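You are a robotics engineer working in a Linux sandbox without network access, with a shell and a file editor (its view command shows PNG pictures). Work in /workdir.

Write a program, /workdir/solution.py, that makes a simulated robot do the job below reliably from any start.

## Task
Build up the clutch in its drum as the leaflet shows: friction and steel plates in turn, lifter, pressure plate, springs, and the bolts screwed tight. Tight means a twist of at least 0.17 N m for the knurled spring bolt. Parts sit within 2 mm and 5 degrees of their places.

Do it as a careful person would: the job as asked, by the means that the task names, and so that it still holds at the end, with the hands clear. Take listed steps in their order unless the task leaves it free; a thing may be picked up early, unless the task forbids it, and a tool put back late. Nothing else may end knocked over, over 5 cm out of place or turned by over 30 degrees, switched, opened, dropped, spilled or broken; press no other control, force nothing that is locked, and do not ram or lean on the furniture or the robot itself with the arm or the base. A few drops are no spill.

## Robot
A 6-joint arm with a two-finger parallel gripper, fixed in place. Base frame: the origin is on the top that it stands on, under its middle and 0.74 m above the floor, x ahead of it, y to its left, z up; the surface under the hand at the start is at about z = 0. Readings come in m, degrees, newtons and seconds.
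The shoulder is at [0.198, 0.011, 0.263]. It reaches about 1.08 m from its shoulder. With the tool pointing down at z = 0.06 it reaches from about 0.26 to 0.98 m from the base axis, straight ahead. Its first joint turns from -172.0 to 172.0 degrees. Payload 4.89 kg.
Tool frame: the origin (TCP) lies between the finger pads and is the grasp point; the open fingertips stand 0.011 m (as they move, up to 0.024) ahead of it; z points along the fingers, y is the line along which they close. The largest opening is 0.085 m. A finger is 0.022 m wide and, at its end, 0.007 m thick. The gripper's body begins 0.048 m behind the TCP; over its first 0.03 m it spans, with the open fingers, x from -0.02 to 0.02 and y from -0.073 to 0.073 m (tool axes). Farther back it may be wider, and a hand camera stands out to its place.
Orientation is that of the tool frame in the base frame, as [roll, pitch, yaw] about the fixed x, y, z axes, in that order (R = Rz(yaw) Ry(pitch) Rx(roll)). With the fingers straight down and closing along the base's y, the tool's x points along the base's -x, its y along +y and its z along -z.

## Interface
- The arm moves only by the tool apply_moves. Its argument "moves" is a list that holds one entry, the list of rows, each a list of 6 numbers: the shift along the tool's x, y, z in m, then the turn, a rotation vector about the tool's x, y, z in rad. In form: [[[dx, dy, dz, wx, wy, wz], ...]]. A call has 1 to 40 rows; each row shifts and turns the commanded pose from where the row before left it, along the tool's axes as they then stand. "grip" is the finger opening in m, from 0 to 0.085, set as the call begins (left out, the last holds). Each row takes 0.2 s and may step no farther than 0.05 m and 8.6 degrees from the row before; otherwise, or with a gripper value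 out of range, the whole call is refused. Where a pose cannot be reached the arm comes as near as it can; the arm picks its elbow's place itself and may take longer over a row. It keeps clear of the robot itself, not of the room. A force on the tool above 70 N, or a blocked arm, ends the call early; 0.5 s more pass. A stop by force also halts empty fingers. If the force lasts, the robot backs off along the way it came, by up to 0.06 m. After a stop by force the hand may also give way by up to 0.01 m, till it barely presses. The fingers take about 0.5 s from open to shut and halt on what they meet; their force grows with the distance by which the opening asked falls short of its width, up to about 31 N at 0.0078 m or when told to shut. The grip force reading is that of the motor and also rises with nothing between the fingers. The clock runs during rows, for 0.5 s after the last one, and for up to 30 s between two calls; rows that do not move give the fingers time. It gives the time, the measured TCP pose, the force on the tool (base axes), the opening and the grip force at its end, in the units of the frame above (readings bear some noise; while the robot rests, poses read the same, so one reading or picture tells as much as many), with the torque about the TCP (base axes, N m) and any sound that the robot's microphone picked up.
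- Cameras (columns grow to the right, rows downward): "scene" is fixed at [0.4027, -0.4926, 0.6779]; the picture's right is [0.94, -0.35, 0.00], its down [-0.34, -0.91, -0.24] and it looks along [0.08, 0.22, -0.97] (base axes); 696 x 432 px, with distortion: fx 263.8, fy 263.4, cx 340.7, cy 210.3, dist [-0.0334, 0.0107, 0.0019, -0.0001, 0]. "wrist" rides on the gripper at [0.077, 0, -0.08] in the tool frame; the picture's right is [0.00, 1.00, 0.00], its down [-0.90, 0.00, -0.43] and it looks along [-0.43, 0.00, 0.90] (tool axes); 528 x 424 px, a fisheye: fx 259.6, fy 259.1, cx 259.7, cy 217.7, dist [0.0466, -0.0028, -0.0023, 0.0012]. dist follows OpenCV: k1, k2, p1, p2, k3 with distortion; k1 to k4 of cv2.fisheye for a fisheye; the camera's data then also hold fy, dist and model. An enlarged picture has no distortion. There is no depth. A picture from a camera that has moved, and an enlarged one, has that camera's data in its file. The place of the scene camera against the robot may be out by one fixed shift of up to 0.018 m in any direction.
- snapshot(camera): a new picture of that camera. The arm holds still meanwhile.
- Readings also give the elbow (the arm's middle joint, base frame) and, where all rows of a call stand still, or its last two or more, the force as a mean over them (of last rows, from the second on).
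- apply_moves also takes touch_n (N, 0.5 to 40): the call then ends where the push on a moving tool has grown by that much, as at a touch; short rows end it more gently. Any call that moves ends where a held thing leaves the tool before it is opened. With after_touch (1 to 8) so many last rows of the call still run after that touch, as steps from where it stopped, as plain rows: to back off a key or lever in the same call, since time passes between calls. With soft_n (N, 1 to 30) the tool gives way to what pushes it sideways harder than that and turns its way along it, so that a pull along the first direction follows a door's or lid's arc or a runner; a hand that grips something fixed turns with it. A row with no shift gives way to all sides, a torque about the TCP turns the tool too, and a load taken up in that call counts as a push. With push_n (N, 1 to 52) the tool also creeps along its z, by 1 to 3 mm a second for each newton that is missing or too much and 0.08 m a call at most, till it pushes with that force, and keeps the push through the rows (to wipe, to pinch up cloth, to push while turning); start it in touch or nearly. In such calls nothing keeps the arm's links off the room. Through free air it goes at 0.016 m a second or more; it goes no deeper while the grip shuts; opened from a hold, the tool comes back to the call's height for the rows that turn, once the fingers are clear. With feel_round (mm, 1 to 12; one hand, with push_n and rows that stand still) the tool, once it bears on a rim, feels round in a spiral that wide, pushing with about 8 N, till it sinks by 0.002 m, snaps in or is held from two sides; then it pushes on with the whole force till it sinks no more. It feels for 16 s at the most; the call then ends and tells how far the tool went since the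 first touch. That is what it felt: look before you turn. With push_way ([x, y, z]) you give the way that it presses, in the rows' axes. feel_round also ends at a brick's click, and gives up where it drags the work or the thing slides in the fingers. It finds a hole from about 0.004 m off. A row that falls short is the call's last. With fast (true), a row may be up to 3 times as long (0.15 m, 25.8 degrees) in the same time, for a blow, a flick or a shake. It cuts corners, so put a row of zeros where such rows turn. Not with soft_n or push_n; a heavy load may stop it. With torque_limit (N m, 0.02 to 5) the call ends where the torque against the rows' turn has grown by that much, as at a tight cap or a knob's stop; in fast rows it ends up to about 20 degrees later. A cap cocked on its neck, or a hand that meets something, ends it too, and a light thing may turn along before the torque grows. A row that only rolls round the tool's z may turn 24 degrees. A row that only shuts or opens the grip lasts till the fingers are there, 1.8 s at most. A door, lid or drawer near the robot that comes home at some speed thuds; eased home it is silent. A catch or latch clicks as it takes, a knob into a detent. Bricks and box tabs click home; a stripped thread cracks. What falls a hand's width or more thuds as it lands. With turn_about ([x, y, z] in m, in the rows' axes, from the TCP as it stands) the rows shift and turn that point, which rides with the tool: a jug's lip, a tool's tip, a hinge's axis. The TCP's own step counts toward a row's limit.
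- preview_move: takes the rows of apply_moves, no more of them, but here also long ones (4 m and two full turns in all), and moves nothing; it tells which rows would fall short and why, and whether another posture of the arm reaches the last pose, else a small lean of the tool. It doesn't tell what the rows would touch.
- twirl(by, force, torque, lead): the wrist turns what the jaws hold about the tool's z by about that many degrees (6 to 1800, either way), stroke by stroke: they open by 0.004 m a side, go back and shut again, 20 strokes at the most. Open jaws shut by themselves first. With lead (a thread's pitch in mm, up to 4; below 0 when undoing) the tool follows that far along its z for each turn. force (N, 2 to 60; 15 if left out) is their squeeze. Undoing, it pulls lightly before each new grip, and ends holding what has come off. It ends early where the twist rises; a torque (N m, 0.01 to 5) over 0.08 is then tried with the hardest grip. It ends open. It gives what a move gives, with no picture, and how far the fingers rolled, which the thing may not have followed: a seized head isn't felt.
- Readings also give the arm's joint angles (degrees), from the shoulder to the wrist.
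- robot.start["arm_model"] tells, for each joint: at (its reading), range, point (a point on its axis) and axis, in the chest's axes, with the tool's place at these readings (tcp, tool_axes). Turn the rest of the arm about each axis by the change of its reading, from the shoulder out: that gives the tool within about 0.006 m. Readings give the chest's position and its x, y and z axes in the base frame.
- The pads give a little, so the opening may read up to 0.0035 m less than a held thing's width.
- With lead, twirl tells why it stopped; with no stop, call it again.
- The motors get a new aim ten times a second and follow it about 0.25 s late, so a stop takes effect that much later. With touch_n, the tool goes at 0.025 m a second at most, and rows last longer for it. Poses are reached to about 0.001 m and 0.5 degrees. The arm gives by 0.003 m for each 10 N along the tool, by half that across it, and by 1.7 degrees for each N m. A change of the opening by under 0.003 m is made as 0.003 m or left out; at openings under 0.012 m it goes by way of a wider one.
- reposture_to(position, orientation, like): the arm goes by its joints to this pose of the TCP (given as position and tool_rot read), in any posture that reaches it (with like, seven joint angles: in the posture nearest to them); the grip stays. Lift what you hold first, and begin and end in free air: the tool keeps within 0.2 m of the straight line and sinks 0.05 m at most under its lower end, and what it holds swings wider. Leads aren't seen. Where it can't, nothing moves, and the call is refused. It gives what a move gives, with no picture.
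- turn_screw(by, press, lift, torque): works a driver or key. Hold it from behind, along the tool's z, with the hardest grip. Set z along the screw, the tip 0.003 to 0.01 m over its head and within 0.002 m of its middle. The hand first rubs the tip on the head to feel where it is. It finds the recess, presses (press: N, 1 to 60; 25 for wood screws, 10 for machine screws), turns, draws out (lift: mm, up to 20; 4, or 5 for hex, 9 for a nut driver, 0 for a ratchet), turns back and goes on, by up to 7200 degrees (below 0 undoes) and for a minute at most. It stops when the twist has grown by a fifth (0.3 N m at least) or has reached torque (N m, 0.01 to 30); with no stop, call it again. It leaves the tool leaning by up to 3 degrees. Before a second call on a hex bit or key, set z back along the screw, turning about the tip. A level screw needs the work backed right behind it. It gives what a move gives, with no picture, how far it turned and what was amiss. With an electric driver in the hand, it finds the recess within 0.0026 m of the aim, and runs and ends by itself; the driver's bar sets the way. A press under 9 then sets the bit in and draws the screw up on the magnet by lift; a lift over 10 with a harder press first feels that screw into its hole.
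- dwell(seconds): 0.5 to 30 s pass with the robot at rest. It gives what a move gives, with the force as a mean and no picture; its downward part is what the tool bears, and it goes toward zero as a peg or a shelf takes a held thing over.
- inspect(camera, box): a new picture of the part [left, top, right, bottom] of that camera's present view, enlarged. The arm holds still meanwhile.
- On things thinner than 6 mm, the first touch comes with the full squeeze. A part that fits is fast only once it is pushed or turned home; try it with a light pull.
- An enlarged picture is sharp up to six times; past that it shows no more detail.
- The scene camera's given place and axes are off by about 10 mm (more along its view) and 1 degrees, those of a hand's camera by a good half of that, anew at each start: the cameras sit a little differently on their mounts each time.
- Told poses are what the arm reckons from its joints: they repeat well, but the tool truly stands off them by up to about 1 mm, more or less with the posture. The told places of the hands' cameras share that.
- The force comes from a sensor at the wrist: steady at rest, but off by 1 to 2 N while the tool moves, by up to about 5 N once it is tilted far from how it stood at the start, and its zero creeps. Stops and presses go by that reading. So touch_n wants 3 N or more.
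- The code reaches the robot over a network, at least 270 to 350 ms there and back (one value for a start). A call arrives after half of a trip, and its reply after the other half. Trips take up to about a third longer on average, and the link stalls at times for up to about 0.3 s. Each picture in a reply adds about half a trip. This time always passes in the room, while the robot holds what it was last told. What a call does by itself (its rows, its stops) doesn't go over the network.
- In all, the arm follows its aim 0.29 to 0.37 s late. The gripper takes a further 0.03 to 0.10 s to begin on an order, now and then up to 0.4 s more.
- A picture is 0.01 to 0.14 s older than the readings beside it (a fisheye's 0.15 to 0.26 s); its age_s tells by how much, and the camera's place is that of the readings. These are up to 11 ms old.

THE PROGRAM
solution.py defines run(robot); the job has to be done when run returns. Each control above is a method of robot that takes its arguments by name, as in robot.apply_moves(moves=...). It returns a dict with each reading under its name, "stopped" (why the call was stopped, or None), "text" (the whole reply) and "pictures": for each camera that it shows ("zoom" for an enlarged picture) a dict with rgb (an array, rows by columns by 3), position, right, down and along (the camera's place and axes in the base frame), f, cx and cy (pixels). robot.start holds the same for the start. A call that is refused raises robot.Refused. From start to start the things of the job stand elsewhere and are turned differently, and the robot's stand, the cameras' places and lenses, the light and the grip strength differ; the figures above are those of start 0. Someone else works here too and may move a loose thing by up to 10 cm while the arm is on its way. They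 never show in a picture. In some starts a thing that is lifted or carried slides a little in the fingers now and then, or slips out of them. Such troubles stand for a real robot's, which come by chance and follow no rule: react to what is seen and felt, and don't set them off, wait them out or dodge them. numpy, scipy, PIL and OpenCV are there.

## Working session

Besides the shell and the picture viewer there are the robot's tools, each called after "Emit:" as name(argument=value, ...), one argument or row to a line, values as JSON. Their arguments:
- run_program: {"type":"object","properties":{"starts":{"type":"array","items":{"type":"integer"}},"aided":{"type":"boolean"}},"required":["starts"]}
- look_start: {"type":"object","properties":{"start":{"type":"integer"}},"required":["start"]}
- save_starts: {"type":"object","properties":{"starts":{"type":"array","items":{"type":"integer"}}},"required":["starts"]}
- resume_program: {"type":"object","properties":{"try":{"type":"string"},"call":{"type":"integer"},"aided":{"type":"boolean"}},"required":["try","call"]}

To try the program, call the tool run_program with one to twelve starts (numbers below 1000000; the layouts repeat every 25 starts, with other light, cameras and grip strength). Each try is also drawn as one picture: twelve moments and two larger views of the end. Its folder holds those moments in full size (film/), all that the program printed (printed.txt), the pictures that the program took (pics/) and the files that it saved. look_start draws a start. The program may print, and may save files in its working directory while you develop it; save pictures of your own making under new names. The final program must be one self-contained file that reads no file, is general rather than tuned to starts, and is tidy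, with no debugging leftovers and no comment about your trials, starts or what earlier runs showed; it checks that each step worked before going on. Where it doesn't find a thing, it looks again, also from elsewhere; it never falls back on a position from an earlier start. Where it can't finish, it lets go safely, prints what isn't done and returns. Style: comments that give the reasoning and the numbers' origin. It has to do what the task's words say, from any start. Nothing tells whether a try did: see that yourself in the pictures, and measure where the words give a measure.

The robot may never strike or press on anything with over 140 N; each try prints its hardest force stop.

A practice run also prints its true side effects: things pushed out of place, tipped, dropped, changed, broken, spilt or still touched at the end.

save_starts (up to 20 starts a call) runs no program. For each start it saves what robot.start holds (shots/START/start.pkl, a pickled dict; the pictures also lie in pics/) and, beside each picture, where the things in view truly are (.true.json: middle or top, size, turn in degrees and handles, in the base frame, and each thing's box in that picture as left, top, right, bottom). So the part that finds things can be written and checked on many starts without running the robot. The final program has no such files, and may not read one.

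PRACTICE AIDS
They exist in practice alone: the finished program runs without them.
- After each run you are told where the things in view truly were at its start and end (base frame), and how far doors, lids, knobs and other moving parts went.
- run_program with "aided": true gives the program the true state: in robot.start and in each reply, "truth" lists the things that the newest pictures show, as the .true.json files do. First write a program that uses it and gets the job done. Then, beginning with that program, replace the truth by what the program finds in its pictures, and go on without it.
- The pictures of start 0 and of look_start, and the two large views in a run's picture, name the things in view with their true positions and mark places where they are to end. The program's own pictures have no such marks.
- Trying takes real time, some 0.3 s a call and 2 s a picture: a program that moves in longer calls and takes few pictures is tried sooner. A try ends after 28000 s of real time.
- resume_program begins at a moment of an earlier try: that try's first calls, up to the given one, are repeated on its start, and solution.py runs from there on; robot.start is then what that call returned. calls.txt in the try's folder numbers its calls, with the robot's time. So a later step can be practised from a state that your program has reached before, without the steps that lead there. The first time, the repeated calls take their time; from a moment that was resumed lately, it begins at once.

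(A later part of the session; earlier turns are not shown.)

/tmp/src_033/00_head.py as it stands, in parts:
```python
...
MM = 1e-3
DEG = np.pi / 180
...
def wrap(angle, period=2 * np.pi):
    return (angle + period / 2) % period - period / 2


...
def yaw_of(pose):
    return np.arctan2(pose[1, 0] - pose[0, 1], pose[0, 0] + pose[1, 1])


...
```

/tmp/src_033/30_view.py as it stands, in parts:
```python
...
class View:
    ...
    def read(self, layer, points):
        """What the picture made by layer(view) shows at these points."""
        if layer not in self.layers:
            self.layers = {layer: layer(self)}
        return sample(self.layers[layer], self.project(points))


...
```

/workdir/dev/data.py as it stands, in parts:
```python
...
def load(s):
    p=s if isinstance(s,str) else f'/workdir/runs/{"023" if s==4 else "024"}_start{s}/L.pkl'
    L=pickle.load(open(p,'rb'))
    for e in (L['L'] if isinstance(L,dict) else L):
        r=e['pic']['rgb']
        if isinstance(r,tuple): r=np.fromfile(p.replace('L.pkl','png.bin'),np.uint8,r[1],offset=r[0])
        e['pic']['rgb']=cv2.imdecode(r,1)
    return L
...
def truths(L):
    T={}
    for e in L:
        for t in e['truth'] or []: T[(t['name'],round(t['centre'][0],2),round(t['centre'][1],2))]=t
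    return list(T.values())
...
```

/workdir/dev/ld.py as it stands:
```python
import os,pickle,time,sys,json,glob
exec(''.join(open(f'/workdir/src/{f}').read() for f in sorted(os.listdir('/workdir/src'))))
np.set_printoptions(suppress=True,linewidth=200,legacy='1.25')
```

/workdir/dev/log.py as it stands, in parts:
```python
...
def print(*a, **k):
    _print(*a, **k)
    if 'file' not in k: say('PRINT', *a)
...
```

Emit:
run_program(
  starts=[35,49,31,33,38,48,29,46,34,47,37,32],
  aided=true,
)

```text
start 35: the program ran to its end; ended at 2105 s after 713 calls; force stops 0; side effects: none; picture: runs/033_start35/film.png
truly, at the start (base frame, m): friction plate middle [0.254, -0.229, 0.016], turned -85.0 degrees; steel plate middle [0.238, -0.06, 0.015], turned -74.0 degrees; friction plate middle [0.421, -0.213, 0.016], turned -63.0 degrees; steel plate middle [0.405, -0.044, 0.015], turned -52.0 degrees; friction plate middle [0.429, -0.65, 0.016], turned -46.0 degrees; clutch lifter middle [0.487, -0.653, 0.031], turned -174.0 degrees; pressure plate middle [0.537, -0.87, 0.016], turned -38.0 degrees; clutch spring middle [0.178, -0.737, 0.008], turned 38.0 degrees; clutch spring middle [0.169, -0.506, 0.008], turned -41.0 degrees; clutch spring middle [0.322, -0.715, 0.008], turned 168.0 degrees; knurled spring bolt middle [0.122, -0.661, 0.012], turned -30.0 degrees; knurled spring bolt middle [0.192, -0.855, 0.012], turned -85.0 degrees; knurled spring bolt middle [0.266, -0.761, 0.02], turned 145.0 degrees; small parts stand middle [0.249, -0.685, 0.015], turned -88.0 degrees; ribbed drip mat middle [0.429, -0.65, 0.007], turned -90.0 degrees
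truly, at the end (base frame, m): friction plate middle [0.31, -0.45, 0.047], turned 45.0 degrees; steel plate middle [0.31, -0.45, 0.05], turned 90.0 degrees; friction plate middle [0.31, -0.45, 0.042], turned 135.0 degrees; steel plate middle [0.31, -0.45, 0.045], turned 135.0 degrees; friction plate middle [0.31, -0.45, 0.052], turned -45.0 degrees; clutch lifter middle [0.31, -0.45, 0.055], turned -79.0 degrees; pressure plate middle [0.31, -0.45, 0.06], turned 30.0 degrees; clutch spring middle [0.339, -0.45, 0.061], turned -172.0 degrees; clutch spring middle [0.295, -0.423, 0.061], turned -16.0 degrees; clutch spring middle [0.295, -0.475, 0.061], turned 78.0 degrees; knurled spring bolt middle [0.295, -0.424, 0.072], turned -73.0 degrees; knurled spring bolt middle [0.34, -0.45, 0.072], turned -161.0 degrees; knurled spring bolt middle [0.295, -0.476, 0.071], turned -178.0 degrees; ribbed drip mat middle [0.429, -0.65, 0.007], turned -90.0 degrees; small parts stand middle [0.249, -0.685, 0.015], turned -88.0 degrees; leaflet middle [0.624, -0.45, 0.133], turned -90.0 degrees
Setback: the part left the fingers.
Setback: the fingers met something on the way to a lifter.
The clutch is built up and its bolts are tight.
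calls 713 pics 161 t 2105.1 cpu 216 missing [] fixtures 3 MB 197

start 49: the program ran to its end; ended at 1921 s after 627 calls; force stops 0; side effects: none; picture: runs/033_start49/film.png
truly, at the start (base frame, m): friction plate middle [0.124, 0.714, 0.016], turned -85.0 degrees; steel plate middle [0.109, 0.883, 0.015], turned -74.0 degrees; friction plate middle [0.291, 0.729, 0.016], turned -63.0 degrees; steel plate middle [0.276, 0.898, 0.015], turned -52.0 degrees; friction plate middle [0.374, 0.244, 0.016], turned -45.0 degrees; clutch lifter middle [0.127, 0.448, 0.014], turned -128.0 degrees; pressure plate middle [0.359, 0.025, 0.016], turned -24.0 degrees; clutch spring middle [0.398, 0.461, 0.008], turned -22.0 degrees; clutch spring middle [0.078, 0.206, 0.008], turned 13.0 degrees; clutch spring middle [0.173, 0.394, 0.008], turned -160.0 degrees; knurled spring bolt middle [0.03, 0.533, 0.012], turned 91.0 degrees; knurled spring bolt middle [0.094, 0.259, 0.012], turned -106.0 degrees; knurled spring bolt middle [0.245, 0.391, 0.009], turned 87.0 degrees
truly, at the end (base frame, m): friction plate middle [0.26, 0.5, 0.042], turned -90.0 degrees; friction plate middle [0.26, 0.5, 0.047], turned -180.0 degrees; steel plate middle [0.26, 0.5, 0.05], turned -90.0 degrees; friction plate middle [0.26, 0.5, 0.052], turned -135.0 degrees; clutch lifter middle [0.26, 0.5, 0.055], turned -101.0 degrees; pressure plate middle [0.26, 0.5, 0.06], turned 150.0 degrees; clutch spring middle [0.29, 0.5, 0.061], turned 91.0 degrees; clutch spring middle [0.245, 0.526, 0.061], turned 30.0 degrees; clutch spring middle [0.245, 0.475, 0.061], turned -60.0 degrees; knurled spring bolt middle [0.29, 0.5, 0.071], turned -11.0 degrees; knurled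 spring bolt middle [0.245, 0.526, 0.071], turned -125.0 degrees; knurled spring bolt middle [0.245, 0.474, 0.071], turned -142.0 degrees; leaflet middle [0.539, 0.598, 0.133], turned -91.0 degrees; ribbed drip mat middle [0.374, 0.244, 0.007], turned -89.0 degrees; small parts stand middle [0.2, 0.245, 0.015], turned -90.0 degrees; ribbed drip mat middle [0.2, 0.806, 0.007], turned -85.0 degrees
The clutch is built up and its bolts are tight.
calls 627 pics 137 t 1921.1 cpu 180 missing [] fixtures 3 MB 190

start 31: the program ran to its end; ended at 914 s after 363 calls; force stops 0; side effects: none; picture: runs/033_start31/film.png
truly, at the start (base frame, m): friction plate middle [0.34, 0.008, 0.016], turned -43.0 degrees; steel plate middle [0.216, 0.125, 0.015], turned -32.0 degrees; friction plate middle [0.455, 0.13, 0.016], turned -21.0 degrees; steel plate middle [0.331, 0.247, 0.015], turned -10.0 degrees; friction plate middle [0.755, -0.15, 0.016], turned -2.0 degrees; clutch lifter middle [0.549, -0.281, 0.014], turned 9.0 degrees; pressure plate middle [0.865, -0.327, 0.016], turned -48.0 degrees; clutch spring middle [0.477, -0.282, 0.008], turned 35.0 degrees; clutch spring middle [0.526, -0.376, 0.008], turned 49.0 degrees; clutch spring middle [0.554, -0.22, 0.013], turned -128.0 degrees; knurled spring bolt middle [0.441, -0.151, 0.009], turned -162.0 degrees; knurled spring bolt middle [0.605, -0.205, 0.012], turned 139.0 degrees; knurled spring bolt middle [0.672, -0.327, 0.02], turned -131.0 degrees; ribbed drip mat middle [0.755, -0.15, 0.007], turned -46.0 degrees; leaflet middle [0.759, 0.123, 0.133], turned -45.0 degrees; small parts stand middle [0.675, -0.321, 0.015], turned -45.0 degrees
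truly, at the end (base frame, m): friction plate middle [0.34, 0.008, 0.016], turned -43.0 degrees; steel plate middle [0.216, 0.123, 0.015], turned -32.0 degrees; friction plate middle [0.538, -0.099, 0.042], turned 0.0 degrees; steel plate middle [0.538, -0.099, 0.045], turned 0.0 degrees; friction plate middle [0.538, -0.099, 0.047], turned -180.0 degrees; clutch lifter middle [0.549, -0.281, 0.014], turned 9.0 degrees; pressure plate middle [0.865, -0.327, 0.016], turned -48.0 degrees; clutch spring middle [0.477, -0.282, 0.008], turned 35.0 degrees; clutch spring middle [0.526, -0.376, 0.008], turned 49.0 degrees; clutch spring middle [0.554, -0.22, 0.013], turned -128.0 degrees; knurled spring bolt middle [0.441, -0.151, 0.009], turned -162.0 degrees; knurled spring bolt middle [0.605, -0.205, 0.012], turned 139.0 degrees; knurled spring bolt middle [0.672, -0.327, 0.02], turned -131.0 degrees; ribbed drip mat middle [0.336, 0.128, 0.007], turned -43.0 degrees; ribbed drip mat middle [0.755, -0.15, 0.007], turned -46.0 degrees; small parts stand middle [0.675, -0.321, 0.015], turned -45.0 degrees
Setback: the fingers met something on the way to a friction plate.
Setback: the fingers did not get hold of a steel plate.
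Setback: the fingers did not get hold of a steel plate.
Setback: the fingers did not get hold of a steel plate.
Setback: the fingers did not get hold of a steel plate.
Setback: the fingers did not get hold of a steel plate.
Setback: the fingers did not get hold of a steel plate.
Setback: the fingers did not get hold of a steel plate.
Setback: the fingers did not get hold of a steel plate.
Setback: the fingers did not get hold of a steel plate.
Setback: the fingers did not get hold of a steel plate.
Not done: fitting a steel plate, fitting a friction plate, fitting a lifter, fitting a pressure plate, fitting a spring, fitting a spring, fitting a spring, fitting a bolt, fitting a bolt, fitting a bolt, tightening a bolt, tightening a bolt, tightening a bolt.
calls 363 pics 102 t 913.6 cpu 146 missing [] fixtures 3 MB 192

start 33: the program ran to its end; ended at 2180 s after 706 calls; force stops 0; side effects: none; picture: runs/033_start33/film.png
truly, at the start (base frame, m): friction plate middle [0.155, 0.547, 0.016], turned -86.0 degrees; steel plate middle [0.143, 0.717, 0.015], turned -75.0 degrees; friction plate middle [0.323, 0.559, 0.016], turned -64.0 degrees; steel plate middle [0.311, 0.729, 0.015], turned -53.0 degrees; friction plate middle [0.429, 0.149, 0.016], turned -42.0 degrees; clutch lifter middle [0.327, 0.173, 0.01], turned 97.0 degrees; pressure plate middle [0.314, -0.165, 0.016], turned 111.0 degrees; clutch spring middle [0.038, 0.259, 0.008], turned -30.0 degrees; clutch spring middle [0.376, 0.291, 0.018], turned -21.0 degrees; clutch spring middle [0.436, 0.327, 0.008], turned 126.0 degrees; knurled spring bolt middle [0.237, 0.296, 0.022], turned 53.0 degrees; knurled spring bolt middle [0.399, -0.036, 0.012], turned 8.0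 degrees; knurled spring bolt middle [0.19, 0.381, 0.012], turned 163.0 degrees; leaflet middle [0.624, 0.35, 0.133], turned -90.0 degrees; ribbed drip mat middle [0.429, 0.149, 0.007], turned -86.0 degrees; ribbed drip mat middle [0.233, 0.638, 0.007], turned -86.0 degrees
truly, at the end (base frame, m): friction plate middle [0.31, 0.35, 0.052], turned -90.0 degrees; steel plate middle [0.31, 0.35, 0.05], turned -90.0 degrees; friction plate middle [0.31, 0.35, 0.042], turned -180.0 degrees; steel plate middle [0.31, 0.349, 0.045], turned 135.0 degrees; friction plate middle [0.309, 0.35, 0.047], turned -45.0 degrees; clutch lifter middle [0.31, 0.35, 0.055], turned -103.0 degrees; pressure plate middle [0.31, 0.35, 0.06], turned 150.0 degrees; clutch spring middle [0.34, 0.35, 0.061], turned 59.0 degrees; clutch spring middle [0.295, 0.324, 0.061], turned -32.0 degrees; clutch spring middle [0.295, 0.377, 0.061], turned 15.0 degrees; knurled spring bolt middle [0.295, 0.376, 0.071], turned -73.0 degrees; knurled spring bolt middle [0.34, 0.35, 0.072], turned 169.0 degrees; knurled spring bolt middle [0.295, 0.324, 0.071], turned 33.0 degrees; leaflet middle [0.624, 0.35, 0.133], turned -90.0 degrees; ribbed drip mat middle [0.233, 0.638, 0.007], turned -86.0 degrees; ribbed drip mat middle [0.429, 0.149, 0.007], turned -86.0 degrees
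The clutch is built up and its bolts are tight.
calls 706 pics 157 t 2180.0 cpu 260 missing [] fixtures 3 MB 206

start 38: the program ran to its end; ended at 2171 s after 736 calls; force stops 0; side effects: none; picture: runs/033_start38/film.png
truly, at the start (base frame, m): friction plate middle [0.213, 0.293, 0.016], turned -86.0 degrees; steel plate middle [0.202, 0.463, 0.015], turned -75.0 degrees; friction plate middle [0.381, 0.305, 0.016], turned -64.0 degrees; steel plate middle [0.369, 0.474, 0.015], turned -53.0 degrees; friction plate middle [0.418, -0.178, 0.016], turned -47.0 degrees; clutch lifter middle [0.368, -0.116, 0.02], turned -107.0 degrees; pressure plate middle [0.492, -0.388, 0.016], turned -85.0 degrees; clutch spring middle [0.17, 0.044, 0.008], turned 107.0 degrees; clutch spring middle [0.182, 0.111, 0.008], turned 2.0 degrees; clutch spring middle [0.289, -0.39, 0.008], turned -14.0 degrees; knurled spring bolt middle [0.342, -0.046, 0.012], turned -98.0 degrees; knurled spring bolt middle [0.226, -0.026, 0.022], turned -135.0 degrees; knurled spring bolt middle [0.154, -0.321, 0.012], turned 112.0 degrees; leaflet middle [0.624, 0.05, 0.133], turned -90.0 degrees; ribbed drip mat middle [0.291, 0.384, 0.007], turned -86.0 degrees; canister middle [0.66, 0.63, 0.108], turned -113.0 degrees
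truly, at the end (base frame, m): friction plate middle [0.311, 0.05, 0.047], turned -135.0 degrees; friction plate middle [0.31, 0.05, 0.042], turned -90.0 degrees; steel plate middle [0.31, 0.05, 0.05], turned 135.0 degrees; friction plate middle [0.31, 0.05, 0.052], turned 180.0 degrees; clutch lifter middle [0.31, 0.05, 0.055], turned 156.0 degrees; pressure plate middle [0.31, 0.051, 0.06], turned 30.0 degrees; clutch spring middle [0.294, 0.024, 0.061], turned -31.0 degrees; clutch spring middle [0.295, 0.076, 0.061], turned -123.0 degrees; clutch spring middle [0.34, 0.051, 0.061], turned -46.0 degrees; knurled spring bolt middle [0.295, 0.076, 0.071], turned -31.0 degrees; knurled spring bolt middle [0.295, 0.024, 0.071], turned -159.0 degrees; knurled spring bolt middle [0.34, 0.05, 0.071], turned -32.0 degrees; leaflet middle [0.624, 0.05, 0.133], turned -90.0 degrees; ribbed drip mat middle [0.291, 0.384, 0.007], turned -86.0 degrees; small parts stand middle [0.25, -0.205, 0.015], turned -90.0 degrees; ribbed drip mat middle [0.418, -0.178, 0.007], turned -91.0 degrees
Setback: the part left the fingers.
Setback: a pressure plate is not where it was seen.
The clutch is built up and its bolts are tight.
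calls 736 pics 162 t 2170.3 cpu 217 missing [] fixtures 3 MB 195

start 48: the program ran to its end; ended at 2210 s after 747 calls; force stops 0; side effects: none; picture: runs/033_start48/film.png
truly, at the start (base frame, m): friction plate middle [0.788, -0.209, 0.016], turned 168.0 degrees; steel plate middle [0.955, -0.243, 0.015], turned 179.0 degrees; friction plate middle [0.754, -0.373, 0.016], turned -170.0 degrees; steel plate middle [0.921, -0.408, 0.015], turned -159.0 degrees; friction plate middle [0.35, -0.429, 0.016], turned -136.0 degrees; clutch lifter middle [0.35, -0.514, 0.01], turned 21.0 degrees; pressure plate middle [0.109, -0.424, 0.016], turned 159.0 degrees; clutch spring middle [0.52, -0.151, 0.008], turned -123.0 degrees; clutch spring middle [0.383, -0.289, 0.016], turned -16.0 degrees; clutch spring middle [0.365, -0.164, 0.008], turned -79.0 degrees; knurled spring bolt middle [0.178, -0.154, 0.012], turned 165.0 degrees; knurled spring bolt middle [0.295, -0.035, 0.012], turned 32.0 degrees; knurled spring bolt middle [0.495, -0.233, 0.022], turned 106.0 degrees; ribbed drip mat middle [0.35, -0.429, 0.007], turned -180.0 degrees; leaflet middle [0.55, -0.624, 0.133], turned -180.0 degrees; small parts stand middle [0.307, -0.266, 0.015], turned -180.0 degrees
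truly, at the end (base frame, m): friction plate middle [0.55, -0.31, 0.052], turned 0.0 degrees; steel plate middle [0.55, -0.31, 0.045], turned 180.0 degrees; friction plate middle [0.55, -0.31, 0.042], turned 45.0 degrees; steel plate middle [0.55, -0.31, 0.05], turned 0.0 degrees; friction plate middle [0.55, -0.31, 0.047], turned -45.0 degrees; clutch lifter middle [0.55, -0.31, 0.055], turned 125.0 degrees; pressure plate middle [0.55, -0.31, 0.06], turned -60.0 degrees; clutch spring middle [0.524, -0.295, 0.061], turned -81.0 degrees; clutch spring middle [0.55, -0.34, 0.061], turned 0.0 degrees; clutch spring middle [0.576, -0.295, 0.061], turned -60.0 degrees; knurled spring bolt middle [0.55, -0.34, 0.071], turned 24.0 degrees; knurled spring bolt middle [0.524, -0.295, 0.071], turned 166.0 degrees; knurled spring bolt middle [0.576, -0.295, 0.071], turned 157.0 degrees; leaflet middle [0.55, -0.624, 0.133], turned -180.0 degrees; ribbed drip mat middle [0.855, -0.308, 0.007], turned 168.0 degrees; ribbed drip mat middle [0.35, -0.429, 0.007], turned 180.0 degrees
Setback: the part left the fingers.
The clutch is built up and its bolts are tight.
calls 747 pics 167 t 2209.7 cpu 233 missing [] fixtures 3 MB 194

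start 29: the program ran to its end; ended at 1932 s after 631 calls; force stops 0; side effects: none; picture: runs/033_start29/film.png
truly, at the start (base frame, m): friction plate middle [0.348, -0.037, 0.016], turned -46.0 degrees; steel plate middle [0.229, 0.085, 0.015], turned -35.0 degrees; friction plate middle [0.468, 0.081, 0.016], turned -24.0 degrees; steel plate middle [0.35, 0.202, 0.015], turned -13.0 degrees; friction plate middle [0.805, -0.198, 0.016], turned 7.0 degrees; clutch lifter middle [0.771, -0.199, 0.02], turned 25.0 degrees; pressure plate middle [0.956, -0.307, 0.016], turned -51.0 degrees; clutch spring middle [0.66, -0.32, 0.016], turned 91.0 degrees; clutch spring middle [0.586, -0.274, 0.008], turned 63.0 degrees; clutch spring middle [0.683, -0.525, 0.008], turned 75.0 degrees; knurled spring bolt middle [0.397, -0.196, 0.012], turned -137.0 degrees; knurled spring bolt middle [0.874, -0.453, 0.012], turned -26.0 degrees; knurled spring bolt middle [0.514, -0.282, 0.012], turned 101.0 degrees; small parts stand middle [0.711, -0.357, 0.015], turned -45.0 degrees
truly, at the end (base frame, m): friction plate middle [0.573, -0.135, 0.052], turned 180.0 degrees; steel plate middle [0.573, -0.134, 0.05], turned 135.0 degrees; friction plate middle [0.573, -0.134, 0.042], turned 0.0 degrees; friction plate middle [0.572, -0.134, 0.047], turned 0.0 degrees; clutch lifter middle [0.573, -0.134, 0.055], turned 5.0 degrees; pressure plate middle [0.573, -0.134, 0.06], turned 75.0 degrees; clutch spring middle [0.58, -0.163, 0.061], turned 15.0 degrees; clutch spring middle [0.543, -0.126, 0.061], turned 29.0 degrees; clutch spring middle [0.594, -0.113, 0.061], turned -43.0 degrees; knurled spring bolt middle [0.581, -0.163, 0.071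], turned -171.0 degrees; knurled spring bolt middle [0.544, -0.127, 0.072], turned -169.0 degrees; knurled spring bolt middle [0.594, -0.113, 0.072], turned -154.0 degrees; small parts stand middle [0.711, -0.357, 0.015], turned -45.0 degrees; ribbed drip mat middle [0.805, -0.198, 0.007], turned -37.0 degrees; leaflet middle [0.795, 0.087, 0.133], turned -45.0 degrees; ribbed drip mat middle [0.349, 0.083, 0.007], turned -46.0 degrees
The clutch is built up and its bolts are tight.
calls 631 pics 142 t 1932.3 cpu 200 missing [] fixtures 3 MB 210

start 46: the program ran to its end; ended at 2072 s after 705 calls; force stops 0; side effects: none; picture: runs/033_start46/film.png
truly, at the start (base frame, m): friction plate middle [0.239, 0.24, 0.016], turned -1.0 degrees; steel plate middle [0.069, 0.244, 0.015], turned 10.0 degrees; friction plate middle [0.243, 0.408, 0.016], turned 21.0 degrees; steel plate middle [0.073, 0.412, 0.015], turned 32.0 degrees; friction plate middle [0.656, 0.429, 0.016], turned 43.0 degrees; clutch lifter middle [0.361, 0.418, 0.014], turned 60.0 degrees; pressure plate middle [0.864, 0.385, 0.016], turned 150.0 degrees; clutch spring middle [0.357, 0.139, 0.008], turned 3.0 degrees; clutch spring middle [0.455, 0.163, 0.008], turned 33.0 degrees; clutch spring middle [0.815, 0.245, 0.016], turned -36.0 degrees; knurled spring bolt middle [0.903, 0.22, 0.012], turned -142.0 degrees; knurled spring bolt middle [0.552, 0.022, 0.012], turned -150.0 degrees; knurled spring bolt middle [0.533, 0.16, 0.012], turned 92.0 degrees; leaflet middle [0.45, 0.624, 0.133], turned 0.0 degrees; ribbed drip mat middle [0.156, 0.326, 0.007], turned -1.0 degrees
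truly, at the end (base frame, m): friction plate middle [0.45, 0.31, 0.052], turned -45.0 degrees; steel plate middle [0.45, 0.31, 0.05], turned -180.0 degrees; friction plate middle [0.45, 0.31, 0.042], turned 45.0 degrees; friction plate middle [0.45, 0.31, 0.047], turned 45.0 degrees; clutch lifter middle [0.45, 0.31, 0.055], turned -36.0 degrees; pressure plate middle [0.45, 0.31, 0.06], turned 120.0 degrees; clutch spring middle [0.424, 0.295, 0.061], turned 73.0 degrees; clutch spring middle [0.45, 0.339, 0.061], turned 169.0 degrees; clutch spring middle [0.476, 0.295, 0.061], turned -151.0 degrees; knurled spring bolt middle [0.476, 0.295, 0.071], turned -88.0 degrees; knurled spring bolt middle [0.424, 0.295, 0.072], turned 25.0 degrees; knurled spring bolt middle [0.45, 0.34, 0.072], turned 76.0 degrees; ribbed drip mat middle [0.656, 0.429, 0.007], turned -1.0 degrees; leaflet middle [0.45, 0.624, 0.133], turned 0.0 degrees; small parts stand middle [0.714, 0.222, 0.015], turned 5.0 degrees; ribbed drip mat middle [0.156, 0.326, 0.007], turned -1.0 degrees
Setback: the part left the fingers.
Setback: the spring has shifted too far in the fingers.
Setback: the part left the fingers.
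The clutch is built up and its bolts are tight.
calls 705 pics 157 t 2071.8 cpu 182 missing [] fixtures 3 MB 201

start 34: the program ran to its end; ended at 1858 s after 628 calls; force stops 0; side effects: none; picture: runs/033_start34/film.png
truly, at the start (base frame, m): friction plate middle [0.665, 0.488, 0.016], turned -129.0 degrees; steel plate middle [0.772, 0.621, 0.015], turned -118.0 degrees; friction plate middle [0.796, 0.383, 0.016], turned -107.0 degrees; steel plate middle [0.903, 0.516, 0.015], turned -96.0 degrees; friction plate middle [0.551, 0.015, 0.016], turned -91.0 degrees; clutch lifter middle [0.38, 0.002, 0.014], turned 118.0 degrees; pressure plate middle [0.355, -0.139, 0.016], turned -159.0 degrees; clutch spring middle [0.473, 0.281, 0.008], turned -152.0 degrees; clutch spring middle [0.312, 0.203, 0.008], turned 111.0 degrees; clutch spring middle [0.238, 0.174, 0.008], turned -135.0 degrees; knurled spring bolt middle [0.403, 0.286, 0.012], turned 63.0 degrees; knurled spring bolt middle [0.345, 0.257, 0.012], turned 140.0 degrees; knurled spring bolt middle [0.499, 0.321, 0.012], turned -40.0 degrees
truly, at the end (base frame, m): friction plate middle [0.609, 0.24, 0.042], turned 135.0 degrees; steel plate middle [0.608, 0.24, 0.05], turned 45.0 degrees; friction plate middle [0.608, 0.241, 0.047], turned 135.0 degrees; steel plate middle [0.609, 0.241, 0.045], turned 45.0 degrees; friction plate middle [0.608, 0.241, 0.052], turned 45.0 degrees; clutch lifter middle [0.608, 0.241, 0.055], turned 87.0 degrees; pressure plate middle [0.608, 0.241, 0.06], turned -135.0 degrees; clutch spring middle [0.616, 0.27, 0.061], turned -17.0 degrees; clutch spring middle [0.63, 0.22, 0.061], turned 45.0 degrees; clutch spring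 middle [0.579, 0.233, 0.061], turned -74.0 degrees; knurled spring bolt middle [0.579, 0.233, 0.071], turned 135.0 degrees; knurled spring bolt middle [0.629, 0.219, 0.071], turned 78.0 degrees; knurled spring bolt middle [0.616, 0.27, 0.071], turned -17.0 degrees; leaflet middle [0.83, 0.019, 0.133], turned -135.0 degrees; ribbed drip mat middle [0.784, 0.502, 0.007], turned -129.0 degrees; ribbed drip mat middle [0.551, 0.015, 0.007], turned -135.0 degrees
Setback: the fingers met something on the way to a friction plate.
Setback: the part left the fingers.
The clutch is built up and its bolts are tight.
calls 628 pics 146 t 1857.5 cpu 147 missing [] fixtures 3 MB 191

start 47: the program ran to its end; ended at 2023 s after 677 calls; force stops 0; side effects: none; picture: runs/033_start47/film.png
truly, at the start (base frame, m): friction plate middle [0.227, -0.232, 0.016], turned -87.0 degrees; steel plate middle [0.217, -0.062, 0.015], turned -76.0 degrees; friction plate middle [0.395, -0.222, 0.016], turned -65.0 degrees; steel plate middle [0.385, -0.052, 0.015], turned -54.0 degrees; friction plate middle [0.426, -0.686, 0.016], turned -41.0 degrees; clutch lifter middle [0.293, -0.718, 0.022], turned -149.0 degrees; pressure plate middle [0.518, -0.892, 0.016], turned 128.0 degrees; clutch spring middle [0.389, -0.365, 0.018], turned 54.0 degrees; clutch spring middle [0.173, -0.675, 0.008], turned -85.0 degrees; clutch spring middle [0.385, -0.862, 0.008], turned 82.0 degrees; knurled spring bolt middle [0.282, -0.767, 0.02], turned -10.0 degrees; knurled spring bolt middle [0.427, -0.474, 0.012], turned 31.0 degrees; knurled spring bolt middle [0.041, -0.743, 0.012], turned -20.0 degrees; leaflet middle [0.624, -0.45, 0.133], turned -90.0 degrees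; ribbed drip mat middle [0.426, -0.686, 0.007], turned -85.0 degrees; small parts stand middle [0.255, -0.69, 0.015], turned -91.0 degrees
truly, at the end (base frame, m): friction plate middle [0.31, -0.449, 0.052], turned 90.0 degrees; steel plate middle [0.31, -0.449, 0.05], turned 90.0 degrees; friction plate middle [0.311, -0.45, 0.042], turned -90.0 degrees; friction plate middle [0.31, -0.45, 0.047], turned -46.0 degrees; clutch lifter middle [0.31, -0.45, 0.055], turned -18.0 degrees; pressure plate middle [0.31, -0.45, 0.06], turned 30.0 degrees; clutch spring middle [0.295, -0.476, 0.061], turned 119.0 degrees; clutch spring middle [0.34, -0.449, 0.061], turned -120.0 degrees; clutch spring middle [0.295, -0.424, 0.061], turned 164.0 degrees; knurled spring bolt middle [0.295, -0.424, 0.071], turned 161.0 degrees; knurled spring bolt middle [0.295, -0.476, 0.071], turned -114.0 degrees; knurled spring bolt middle [0.34, -0.45, 0.071], turned 152.0 degrees; ribbed drip mat middle [0.426, -0.686, 0.007], turned -85.0 degrees; small parts stand middle [0.255, -0.69, 0.015], turned -91.0 degrees; leaflet middle [0.624, -0.45, 0.133], turned -90.0 degrees; ribbed drip mat middle [0.306, -0.142, 0.007], turned -87.0 degrees
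Setback: a pressure plate is not where it was seen.
The clutch is built up and its bolts are tight.
calls 677 pics 153 t 2023.1 cpu 192 missing [] fixtures 3 MB 206

start 37: the program ran to its end; ended at 1889 s after 619 calls; force stops 0; side effects: none; picture: runs/033_start37/film.png
truly, at the start (base frame, m): friction plate middle [0.39, -0.108, 0.016], turned -41.0 degrees; steel plate middle [0.261, 0.002, 0.015], turned -30.0 degrees; friction plate middle [0.499, 0.019, 0.016], turned -19.0 degrees; steel plate middle [0.37, 0.13, 0.015], turned -8.0 degrees; friction plate middle [0.834, -0.227, 0.016], turned -1.0 degrees; clutch lifter middle [0.763, -0.36, 0.022], turned -3.0 degrees; pressure plate middle [0.964, -0.485, 0.016], turned 115.0 degrees; clutch spring middle [0.565, -0.319, 0.008], turned -103.0 degrees; clutch spring middle [0.796, -0.595, 0.008], turned 177.0 degrees; clutch spring middle [0.718, -0.296, 0.016], turned 121.0 degrees; knurled spring bolt middle [0.45, -0.24, 0.012], turned -114.0 degrees; knurled spring bolt middle [0.72, -0.556, 0.012], turned 63.0 degrees; knurled spring bolt middle [0.525, -0.486, 0.012], turned 43.0 degrees
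truly, at the end (base frame, m): friction plate middle [0.608, -0.169, 0.052], turned -45.0 degrees; steel plate middle [0.608, -0.169, 0.05], turned 134.0 degrees; friction plate middle [0.607, -0.17, 0.042], turned 0.0 degrees; friction plate middle [0.608, -0.17, 0.047], turned 0.0 degrees; clutch lifter middle [0.608, -0.17, 0.055], turned 176.0 degrees; pressure plate middle [0.608, -0.169, 0.06], turned -165.0 degrees; clutch spring middle [0.579, -0.162, 0.061], turned 129.0 degrees; clutch spring middle [0.616, -0.198, 0.061], turned 158.0 degrees; clutch spring middle [0.629, -0.148, 0.061], turned 135.0 degrees; knurled spring bolt middle [0.579, -0.162, 0.072], turned -159.0 degrees; knurled spring bolt middle [0.616, -0.198, 0.072], turned -99.0 degrees; knurled spring bolt middle [0.629, -0.148, 0.072], turned -124.0 degrees; ribbed drip mat middle [0.834, -0.227, 0.007], turned -45.0 degrees; small parts stand middle [0.746, -0.392, 0.015], turned -45.0 degrees; leaflet middle [0.83, 0.052, 0.133], turned -45.0 degrees; ribbed drip mat middle [0.38, 0.011, 0.007], turned -41.0 degrees
Setback: the part left the fingers.
The clutch is built up and its bolts are tight.
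calls 619 pics 141 t 1888.4 cpu 167 missing [] fixtures 3 MB 215

start 32: the program ran to its end; ended at 2091 s after 692 calls; force stops 0; side effects: none; picture: runs/033_start32/film.png
truly, at the start (base frame, m): friction plate middle [0.359, -0.144, 0.016], turned -44.0 degrees; steel plate middle [0.237, -0.025, 0.015], turned -33.0 degrees; friction plate middle [0.476, -0.024, 0.016], turned -22.0 degrees; steel plate middle [0.355, 0.095, 0.015], turned -11.0 degrees; friction plate middle [0.818, -0.225, 0.016], turned -1.0 degrees; clutch lifter middle [0.689, -0.224, 0.014], turned 44.0 degrees; pressure plate middle [1.018, -0.312, 0.016], turned 94.0 degrees; clutch spring middle [0.785, -0.431, 0.016], turned 108.0 degrees; clutch spring middle [0.543, -0.482, 0.008], turned -42.0 degrees; clutch spring middle [0.485, -0.346, 0.008], turned -173.0 degrees; knurled spring bolt middle [0.489, -0.241, 0.012], turned -15.0 degrees; knurled spring bolt middle [0.692, -0.465, 0.012], turned -11.0 degrees
truly, at the end (base frame, m): friction plate middle [0.608, -0.17, 0.052], turned -45.0 degrees; steel plate middle [0.608, -0.17, 0.05], turned 135.0 degrees; friction plate middle [0.608, -0.169, 0.047], turned 0.0 degrees; friction plate middle [0.608, -0.17, 0.042], turned 0.0 degrees; clutch lifter middle [0.608, -0.17, 0.055], turned 178.0 degrees; pressure plate middle [0.608, -0.17, 0.06], turned -165.0 degrees; clutch spring middle [0.615, -0.199, 0.061], turned 20.0 degrees; clutch spring middle [0.629, -0.149, 0.061], turned -75.0 degrees; clutch spring middle [0.579, -0.162, 0.061], turned 121.0 degrees; knurled spring bolt middle [0.616, -0.199, 0.072], turned -153.0 degrees; knurled spring bolt middle [0.579, -0.162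, 0.072], turned 149.0 degrees; knurled spring bolt middle [0.629, -0.148, 0.072], turned -142.0 degrees; ribbed drip mat middle [0.818, -0.225, 0.007], turned -45.0 degrees; small parts stand middle [0.746, -0.392, 0.015], turned -45.0 degrees; leaflet middle [0.776, 0.109, 0.133], turned -45.0 degrees; ribbed drip mat middle [0.357, -0.024, 0.007], turned -44.0 degrees
Setback: the part left the fingers.
The clutch is built up and its bolts are tight.
calls 692 pics 159 t 2090.6 cpu 234 missing [] fixtures 3 MB 195
```

```bash
cd /workdir; grep -n "PRINT" runs/033_start31/log.txt | head -4; awk '/> take/{c++} c>=1' runs/033_start31/log.txt | cut -c1-260 | grep -v "examine\|drift" | head -110
```

```text
68:457 c167 p63 PRINT Setback: the fingers met something on the way to a friction plate.
102:561 c213 p72 PRINT Setback: the fingers did not get hold of a steel plate.
115:596 c225 p75 PRINT Setback: the fingers did not get hold of a steel plate.
128:637 c241 p78 PRINT Setback: the fingers did not get hold of a steel plate.
314 c98 p50 > take friction plate(455.8 129.8 15.4 y23 t0){err [ 0.8 -0.2 -0.6] y-21 t0} Move(0.0 w82 g0.0 <0.0 lean0 cam-0.0 s1 way1.0> <0.0 lean0 cam-0.0 s1 way1.0>)
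325 c100 p51     confirm 0.85 0.4 0.2
329 c101 p51    . apply_moves  [455.3 129.8  34. ] F [-0.2, -1.1, 0.2] Tz 0.01 gap 73.3  
338 c107 p51    . apply_moves  [456.2 129.8  27.5] F [-0.4, -0.8, -0.2] Tz 0.02 gap 73.3  
340 c108 p51    . apply_moves {'grip': 0.08} [456.1 129.8  27.5] F [-0.3, -0.8, -0.3] Tz 0.02 gap 80.0  
341 c109 p51    . apply_moves  [456.  129.5  24.6] F [-0.5, -0.6, 0.2] Tz 0.02 gap 80.0  
343 c110 p51    . apply_moves {'grip': 0.085} [456.  129.5  24.5] F [-0.2, -0.8, -0.2] Tz 0.02 gap 84.6  
347 c111 p51    . apply_moves  [455.3 128.8  70. ] F [-0.3, -0.9, -0.7] Tz -0.01 gap 84.6  
347 c112 p52     hold [0.85 0.87] [ 0.2 -0.4  0.5] [ 0. -1. -0.] {err [ 0.3 -0.2  0.3] y-21 t0} {err [ 0.3 -0.6 -0.3] y-21 t0} (455.3 128.4 61.7 y24 t0)
347 c112 p52 > put (538.2 -99.7 66.4 y45 t0) Seat
351 c114 p53     hold [0.85 0.85] [-0.  -0.1 -0. ] [0. 0. 0.] {err [ 0.8 -0.4 -1. ] y0 t0} {err [ 0.9 -0.4 -0.9] y0 t0} (537.9 -100.4 111.1 y45 t0)
362 c119 p54    . apply_moves  [538.1 -99.3  73.1] F [-0.3, -0.8, -0.3] Tz 0.02 gap 84.6  
364 c120 p54    . apply_moves {'grip': 0.0765} [538.2 -99.4  73.3] F [-0.3, -1.0, 0.0] Tz 0.02 gap 76.4  
367 c121 p54    . apply_moves  [538.2 -98.8 120. ] F [-0.3, -0.9, -0.8] Tz 0.0 gap 76.4  
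373 c125 p56     sits friction plate 0.78 (-0.2 -0.7 -0.9 y0 t0) {err [ 0.2 -0.7 -0.1] y0 t0}
373 c125 p56   plan steel plate(216.9 124.5 14.9 y12 t0){err [ 0.9 -0.5 -0.1] y-32 t0} -> None
373 c125 p56   plan steel plate(331.5 246.4 14.9 y34 t0){err [ 0.5 -0.6 -0.1] y-10 t0} -> Move(0.2 w77 g0.0 <0.2 lean0 cam-0.0 s1 way1.0> <0.0 lean0 cam-0.0 s1 way1.0>)
373 c125 p56 > take steel plate(331.5 246.4 14.9 y34 t0){err [ 0.5 -0.6 -0.1] y-10 t0} Move(0.2 w77 g0.0 <0.2 lean0 cam-0.0 s1 way1.0> <0.0 lean0 cam-0.0 s1 way1.0>)
379 c127 p57     confirm 0.92 0.6 0.2
383 c128 p57    . apply_moves  [332.1 246.7  35.1] F [-0.1, -0.8, 0.0] Tz 0.02 gap 68.3  
392 c134 p57    . apply_moves  [331.3 246.6  29.2] F [-0.1, -0.5, -0.1] Tz 0.01 gap 68.3  
394 c135 p57    . apply_moves {'grip': 0.0755} [331.2 246.7  29.1] F [-0.2, -1.1, 0.0] Tz 0.01 gap 75.3  
396 c136 p57    . apply_moves  [331.2 246.4  25.3] F [-0.4, -0.4, -0.3] Tz 0.02 gap 75.3  
398 c137 p57    . apply_moves {'grip': 0.085} [331.2 246.4  25.1] F [-0.3, -0.7, -1.1] Tz 0.01 gap 85.4  
401 c138 p57    . apply_moves  [332.2 247.   71.2] F [-0.7, -0.7, -1.2] Tz 0.0 gap 85.4  
401 c139 p58     hold [0.97 0.97] [-0.5 -0.3 -0.3] [ 0. -0. -0.] {err [-0.6  0.1 -0.1] y-10 t0} {err [0.  0.1 0.2] y-10 t0} (333.0 247.1 64.2 y34 t1)
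401 c139 p58 > put (538.2 -99.7 64.9 y45 t0) Seat
406 c141 p59     hold [0.93 0.93] [-0.  -0.2  0. ] [-0. -0.  0.] {err [ 0.  -1.   0.6] y0 t1} {err [ 0.2 -1.1  0.6] y0 t1} (539.2 -99.1 112.6 y45 t0)
421 c149 p60    . apply_moves  [537.6 -99.7  73.2] F [-0.5, -0.9, -0.7] Tz 0.04 gap 85.4  
423 c150 p60    . apply_moves {'grip': 0.07200000000000001} [537.6 -99.7  73.4] F [-0.3, -1.0, -0.2] Tz 0.02 gap 72.2  
426 c151 p60    . apply_moves  [537.4 -99.8 119.3] F [-0.5, -0.7, -0.6] Tz 0.0 gap 72.2  
433 c155 p62     sits steel plate 0.88 (0.2 -0.4 -0.5 y-0 t0) {err [ 0.2 -0.7 -0.1] y0 t0}
433 c155 p62   plan friction plate(340.6 7.6 15.4 y1 t0){err [ 0.6 -0.4 -0.6] y-43 t0} -> Move(1.3 w82 g0.0 <1.3 lean0 cam-0.0 s-1 way1.0> <0.0 lean0 cam-0.0 s1 way1.0>)
433 c155 p62   plan friction plate(755.7 -151.1 15.2 y42 t0){err [ 0.7 -1.1 -0.8] y-2 t0} -> Move(0.0 w82 g0.0 <0.0 lean0 cam-0.0 s1 way1.0> <0.0 lean0 cam-0.0 s1 way1.0>)
433 c155 p62 > take friction plate(755.7 -151.1 15.2 y42 t0){err [ 0.7 -1.1 -0.8] y-2 t0} Move(0.0 w82 g0.0 <0.0 lean0 cam-0.0 s1 way1.0> <0.0 lean0 cam-0.0 s1 way1.0>)
437 c157 p63     confirm 0.84 0.3 0.2
442 c158 p63    . apply_moves  [ 755.3 -151.1   33.6] F [-0.5, -0.6, 0.2] Tz 0.02 gap 73.3  
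450 c164 p63    . apply_moves  [ 755.4 -151.1   29.2] F [-0.8, -0.9, 2.6] Tz 0.0 gap 73.3  
452 c165 p63    . apply_moves {'grip': 0.08} [ 755.4 -151.2   28.2] F [-0.5, -0.4, 0.0] Tz 0.02 gap 80.3  
454 c166 p63    . apply_moves  [ 756.  -151.4   26.6] F [-0.5, -0.7, 1.0] Tz 0.02 gap 80.3 stopped in row 6: the force on the tool changed by 
457 c167 p63    . apply_moves {'grip': 0.0725} [ 756.  -151.6   29.5] F [-2.1, -0.7, 6.2] Tz 0.01 gap 72.5  
457 c167 p63 ! take Trouble the fingers met something on the way to a friction plate 
457 c167 p63 PRINT Setback: the fingers met something on the way to a friction plate.
460 c168 p63    . apply_moves  [ 755.4 -151.2   69.6] F [-0.3, -0.5, -0.6] Tz -0.01 gap 71.8  
460 c168 p63 > find_again friction plate [ 755.7 -151.1   15.2]
466 c172 p65 > search [friction plate]
466 c172 p65   plan friction plate(340.6 7.6 15.4 y1 t0){err [ 0.6 -0.4 -0.6] y-43 t0} -> Move(1.3 w82 g0.0 <1.3 lean0 cam-0.0 s-1 way1.0> <0.0 lean0 cam-0.0 s1 way1.0>)
466 c172 p65   plan friction plate(756.0 -151.4 14.9 y-3 t0){err [ 1.  -0.4 -1.1] y-2 t0} -> Move(0.6 w82 g0.0 <0.6 lean0 cam+0.0 s1 way1.0> <0.0 lean0 cam-0.0 s1 way1.0>)
466 c172 p65 > take friction plate(756.0 -151.4 14.9 y-3 t0){err [ 1.  -0.4 -1.1] y-2 t0} Move(0.6 w82 g0.0 <0.6 lean0 cam+0.0 s1 way1.0> <0.0 lean0 cam-0.0 s1 way1.0>)
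474 c174 p66     confirm 0.89 0.4 0.6
479 c175 p66    . apply_moves  [ 756.  -151.3   33.2] F [-0.2, -0.7, 0.2] Tz 0.02 gap 72.5  
481 c176 p66    . apply_moves  [ 755.8 -151.5   27.5] F [-0.8, -0.4, -0.1] Tz 0.02 gap 72.5  
483 c177 p66    . apply_moves {'grip': 0.08} [ 755.7 -151.5   27.5] F [-0.7, -0.4, 0.0] Tz 0.02 gap 80.3  
485 c178 p66    . apply_moves  [ 756.4 -151.4   24.5] F [-1.2, -0.5, 1.9] Tz 0.02 gap 80.3  
487 c179 p66    . apply_moves {'grip': 0.085} [ 756.3 -151.5   23.3] F [-0.4, -0.7, 0.0] Tz 0.02 gap 85.0  
490 c180 p66    . apply_moves  [ 756.2 -151.2   67.7] F [-0.6, -0.7, -0.7] Tz -0.01 gap 85.0  
490 c181 p67     hold [0.75 0.87] [ 0.6 -0.5 -0.5] [ 0. -1.  0.] {err [ 0.  -0.4 -1.5] y-2 t0} {err [ 0.1  0.4 -1. ] y-2 t0} (756.1 -150.6 60.0 y-138 t0)
490 c181 p67 > put (538.2 -99.7 66.4 y45 t0) Seat
498 c183 p68     hold [0.86 0.86] [-0.  -0.1 -0.1] [ 0. -0. -0.] {err [ 0.4 -1.1 -0.5] y180 t0} {err [ 0.4 -1.1 -0.4] y180 t0} (538.4 -100.1 110.6 y45 t0)
514 c192 p69    . apply_moves  [537.9 -99.3  73.5] F [-0.4, -0.8, -0.3] Tz 0.03 gap 85.0  
516 c193 p69    . apply_moves {'grip': 0.0765} [537.9 -99.3  73.5] F [-0.6, -0.9, 0.1] Tz 0.01 gap 76.8  
519 c194 p69    . apply_moves  [538.1 -98.9 118.7] F [-0.7, -0.6, -0.1] Tz 0.0 gap 76.8  
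525 c198 p71     sits friction plate 0.83 (0.2 -0.5 -0.6 y0 t0) {err [ 0.2 -0.7  0.1] y-180 t0}
525 c198 p71   plan steel plate(216.9 124.5 14.9 y12 t0){err [ 0.9 -0.5 -0.1] y-32 t0} -> None
525 c198 p71 > take steel plate(216.9 124.5 14.9 y12 t0){err [ 0.9 -0.5 -0.1] y-32 t0} Move(5.8 w13 g4.0 <1.4 lean0 cam+0.0 s-1 way1.0> <0.4 lean0 cam+0.0 s1 way1.0>)
533 c200 p71    . reposture_to  [699.2 -80.9 182.8] F [0.3, -0.2, 0.6] Tz 0.1 gap 85.0  
540 c202 p72     confirm 0.97 0.6 0.3
547 c205 p72    . apply_moves  [185.7 169.6  46.8] F [-0.6, -0.6, -0.1] Tz 0.01 gap 27.7  
556 c211 p72    . apply_moves  [185.4 169.   38. ] F [-0.9, -0.5, -0.2] Tz 0.01 gap 27.7  
558 c212 p72    . apply_moves {'grip': 0.0} [185.6 168.9  39.6] F [0.7, 0.3, 6.7] Tz 0.01 gap 0.0  
561 c213 p72    . apply_moves {'grip': 0.0273} [185.6 169.   39.7] F [-0.7, -0.8, -0.5] Tz 0.01 gap 26.9  
561 c213 p72 ! take Trouble the fingers did not get hold of a steel plate 
561 c213 p72 PRINT Setback: the fingers did not get hold of a steel plate.
564 c214 p72    . apply_moves  [186.  171.7  82.2] F [-0.6, -0.4, -0.9] Tz -0.01 gap 26.9  
564 c214 p72 > find_again steel plate [217.6 124.   16. ]
574 c218 p74 > search [steel plate]
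574 c218 p74   plan steel plate(216.6 123.5 14.8 y12 t0){err [ 0.6 -1.5 -0.2] y-32 t0} -> None
574 c218 p74 > take steel plate(216.6 123.5 14.8 y12 t0){err [ 0.6 -1.5 -0.2] y-32 t0} Move(5.9 w13 g4.0 <1.4 lean0 cam-0.0 s-1 way1.0> <0.4 lean0 cam-0.0 s1 way1.0>)
583 c220 p75     confirm 0.97 0.5 0.3
587 c221 p75    . apply_moves  [248.3  78.2  46.9] F [-0.7, -0.9, 0.2] Tz 0.02 gap 26.9  
591 c223 p75    . apply_moves  [248.4  78.3  38. ] F [-0.5, -0.5, -0.6] Tz 0.04 gap 26.9  
593 c224 p75    . apply_moves {'grip': 0.0} [248.7  78.2  39.8] F [0.7, -1.5, 3.9] Tz 0.0 gap 0.0  
596 c225 p75    . apply_moves {'grip': 0.0273} [248.7  78.2  39.9] F [-0.4, -0.8, -0.6] Tz 0.01 gap 26.9  
596 c225 p75 ! take Trouble the fingers did not get hold of a steel plate 
596 c225 p75 PRINT Setback: the fingers did not get hold of a steel plate.
599 c226 p75    . apply_moves  [248.1  78.5  82.6] F [-0.5, -0.3, -0.6] Tz 0.0 gap 26.9  
599 c226 p75 > find_again steel plate [216.7 123.3  16. ]
608 c230 p77 > search [steel plate]
608 c230 p77   plan steel plate(217.0 122.7 14.8 y12 t0){err [ 1.  -1.3 -0.2] y-32 t0} -> None
608 c230 p77 > take steel plate(217.0 122.7 14.8 y12 t0){err [ 1.  -1.3 -0.2] y-32 t0} Move(6.2 w13 g4.0 <1.7 lean0 cam-0.0 s-1 way1.0> <0.4 lean0 cam-0.0 s1 way1.0>)
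619 c232 p78     confirm 0.95 0.6 0.4
623 c233 p78    . apply_moves  [271.8 113.2  47. ] F [-0.4, -0.8, -0.1] Tz 0.01 gap 27.7  
632 c239 p78    . apply_moves  [271.7 112.7  38. ] F [-0.3, -1.0, 0.3] Tz 0.02 gap 27.7  
634 c240 p78    . apply_moves {'grip': 0.0} [271.7 112.4  39.7] F [0.6, -0.9, 6.1] Tz 0.01 gap 0.0  
637 c241 p78    . apply_moves {'grip': 0.0273} [271.7 112.3  39.8] F [-0.5, -1.0, -0.2] Tz 0.0 gap 26.9  
637 c241 p78 ! take Trouble the fingers did not get hold of a steel plate 
637 c241 p78 PRINT Setback: the fingers did not get hold of a steel plate.
640 c242 p78    . apply_moves  [271.  112.9  82.5] F [-0.8, -0.6, -0.5] Tz -0.01 gap 26.9  
640 c242 p78 > find_again steel plate [217.2 122.2  16. ]
648 c246 p80 > search [steel plate]
648 c246 p80   plan steel plate(217.5 123.0 14.8 y12 t0){err [ 0.5 -1.  -0.2] y-32 t0} -> None
648 c246 p80 > take steel plate(217.5 123.0 14.8 y12 t0){err [ 0.5 -1.  -0.2] y-32 t0} Move(6.2 w13 g4.0 <1.7 lean0 cam-0.0 s-1 way1.0> <0.4 lean0 cam-0.0 s1 way1.0>)
654 c248 p81     confirm 0.96 0.5 0.6
660 c250 p81    . apply_moves  [262.6 154.9  46.7] F [-0.5, -0.4, 0.5] Tz 0.02 gap 27.3  
669 c256 p81    . apply_moves  [263.1 153.9  37.8] F [-0.5, -0.4, 1.1] Tz 0.02 gap 27.3  
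671 c257 p81    . apply_moves {'grip': 0.0} [263.  153.8  38.2] F [0.3, -0.7, 1.9] Tz 0.02 gap 0.0  
673 c258 p81    . apply_moves {'grip': 0.0273} [263.  153.8  38.1] F [-0.7, -0.7, 0.2] Tz 0.0 gap 26.9  
673 c258 p81 ! take Trouble the fingers did not get hold of a steel plate 
673 c258 p81 PRINT Setback: the fingers did not get hold of a steel plate.
676 c259 p81    . apply_moves  [262.8 154.7  82.2] F [-0.6, -0.6, -0.4] Tz 0.0 gap 26.9  
```

```bash
cd /workdir; export OMP_NUM_THREADS=1; cat > /tmp/fx.py <<'E'
exec(open('/workdir/dev/data.py').read())
import glob
for p in sorted(glob.glob('runs/03[23]_start*/L.pkl')):
    L=pickle.load(open(p,'rb'))
    T=[t for t in truths(L['L']) if 'mat' in t['name'] or 'stand' in t['name']]
    out=[]
    for i,pose in L['fixtures'].items():
        t=min(T,key=lambda t:np.linalg.norm(np.array(t['centre'])[:2]-pose[:2,3]))
        out.append(f"{i}: {((pose[:2,3]-t['centre'][:2])/MM).round()} {wrap(yaw_of(pose)/DEG-t['yaw'],180):.0f}")
    print(p[5:16],' | '.join(out))
E
python /tmp/fx.py; V=1 python dev/mock.py runs/033_start31 | cut -c1-600
```

```text
032_start53 0: [-2.  0.] 0 | 1: [-0.  0.] 0 | 2: [-0.  0.] -0
032_start54 0: [-1. -1.] 0 | 1: [ 1. -1.] 0 | 2: [ 1. -1.] 0
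032_start56 0: [ 1. -2.] -0 | 1: [0. 0.] 1 | 2: [ 1. -1.] -0
032_start58 0: [-0. -2.] -0 | 1: [-4.  1.] 0 | 2: [1. 1.] 0
032_start59 0: [-1.  0.] 0 | 1: [-0.  1.] 0 | 2: [ 0. -0.] -0
032_start63 0: [-1. -1.] -0 | 1: [-2. -0.] 0 | 2: [-0. -1.] 0
032_start70 0: [ 0. -1.] 0 | 1: [ 0. -0.] -0 | 2: [ 1. -1.] -0
032_start71 0: [-1.  1.] -0 | 1: [-0. -0.] 0 | 2: [-0. -0.] -0
032_start72 0: [-1. -1.] 0 | 1: [-2.  1.] 0 | 2: [-1.  0.] 0
032_start73 0: [-0.  1.] 0 | 1: [0. 1.] 0 | 2: [0. 0.] 0
032_start74 0: [-0.  0.] -0 | 1: [-0. -1.] 0 | 2: [1. 0.] 0
032_start85 0: [-1. -1.] 0 | 1: [-1.  0.] -0 | 2: [-0.  0.] 0
033_start29 0: [ 0. -1.] 0 | 1: [-0.  0.] 0 | 2: [0. 0.] -0
033_start31 0: [ 2. -3.] -0 | 1: [-170.  491.] 88 | 2: [ 1. -2.] 0
033_start32 0: [ 0. -2.] -0 | 1: [-0. -1.] -0 | 2: [ 1. -1.] 0
033_start33 0: [-1.  1.] 0 | 1: [-1.  1.] -0 | 2: [-1.  1.] 0
033_start34 0: [-1.  1.] 0 | 1: [551. 105.] -6 | 2: [ 0. -0.] -0
033_start35 0: [-0. -0.] 0 | 1: [-1. -0.] 0 | 2: [-0.  1.] 0
033_start37 0: [ 0. -1.] 0 | 1: [-1. -0.] 0 | 2: [ 0. -0.] 0
033_start38 0: [-1. -0.] -0 | 1: [-2.  0.] -0 | 2: [-1. -0.] 0
033_start46 0: [ 0. -0.] 0 | 1: [-0. -1.] 0 | 2: [-0.  0.] 0
033_start47 0: [-1.  2.] 0 | 1: [-1.  3.] 0 | 2: [-0.  2.] 0
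033_start48 0: [-0. -1.] 0 | 1: [0. 0.] 0 | 2: [-0. -1.] 0
033_start49 0: [-1.  0.] 0 | 1: [-1. -0.] 0 | 2: [-1. -0.] 0
runs/033_start31 undone 0 t 1396 flips 4 cpu 18 MB 138 low[1, 1, 1, 1] | fri(456 130 15 t0) 0.0 w82 0/0 | ste(332 246 15 t0) 0.2 w77 0/0 | fri(756 -151 15 t0) 0.0 w82 0/0 | *ste(217 125 15 t0) 5.8 w13 0/0 | ste(158 611 15 t0) 0.0 w77 0/0 | fri(341 8 15 t0) 1.3 w82 0/0 | lif(550 -282 13 t0) 0.8 w12 10/10 | pre(866 -328 17 t0) 0.6 w24 10/10 | spr(555 -221 13 t66) 1.6 w16 6/60 | spr(527 -377 8 t90) 1.8 w16 40/50 | spr(477 -283 8 t90) 1.7 w16 50/40 | bol(442 -162 12 t66) 0.7 w24 36/30 | bol(680 -320 20 t90) 1.0 w24 40/50 | bol(599 -214 12 t90) 2.4 w24 33/60
```

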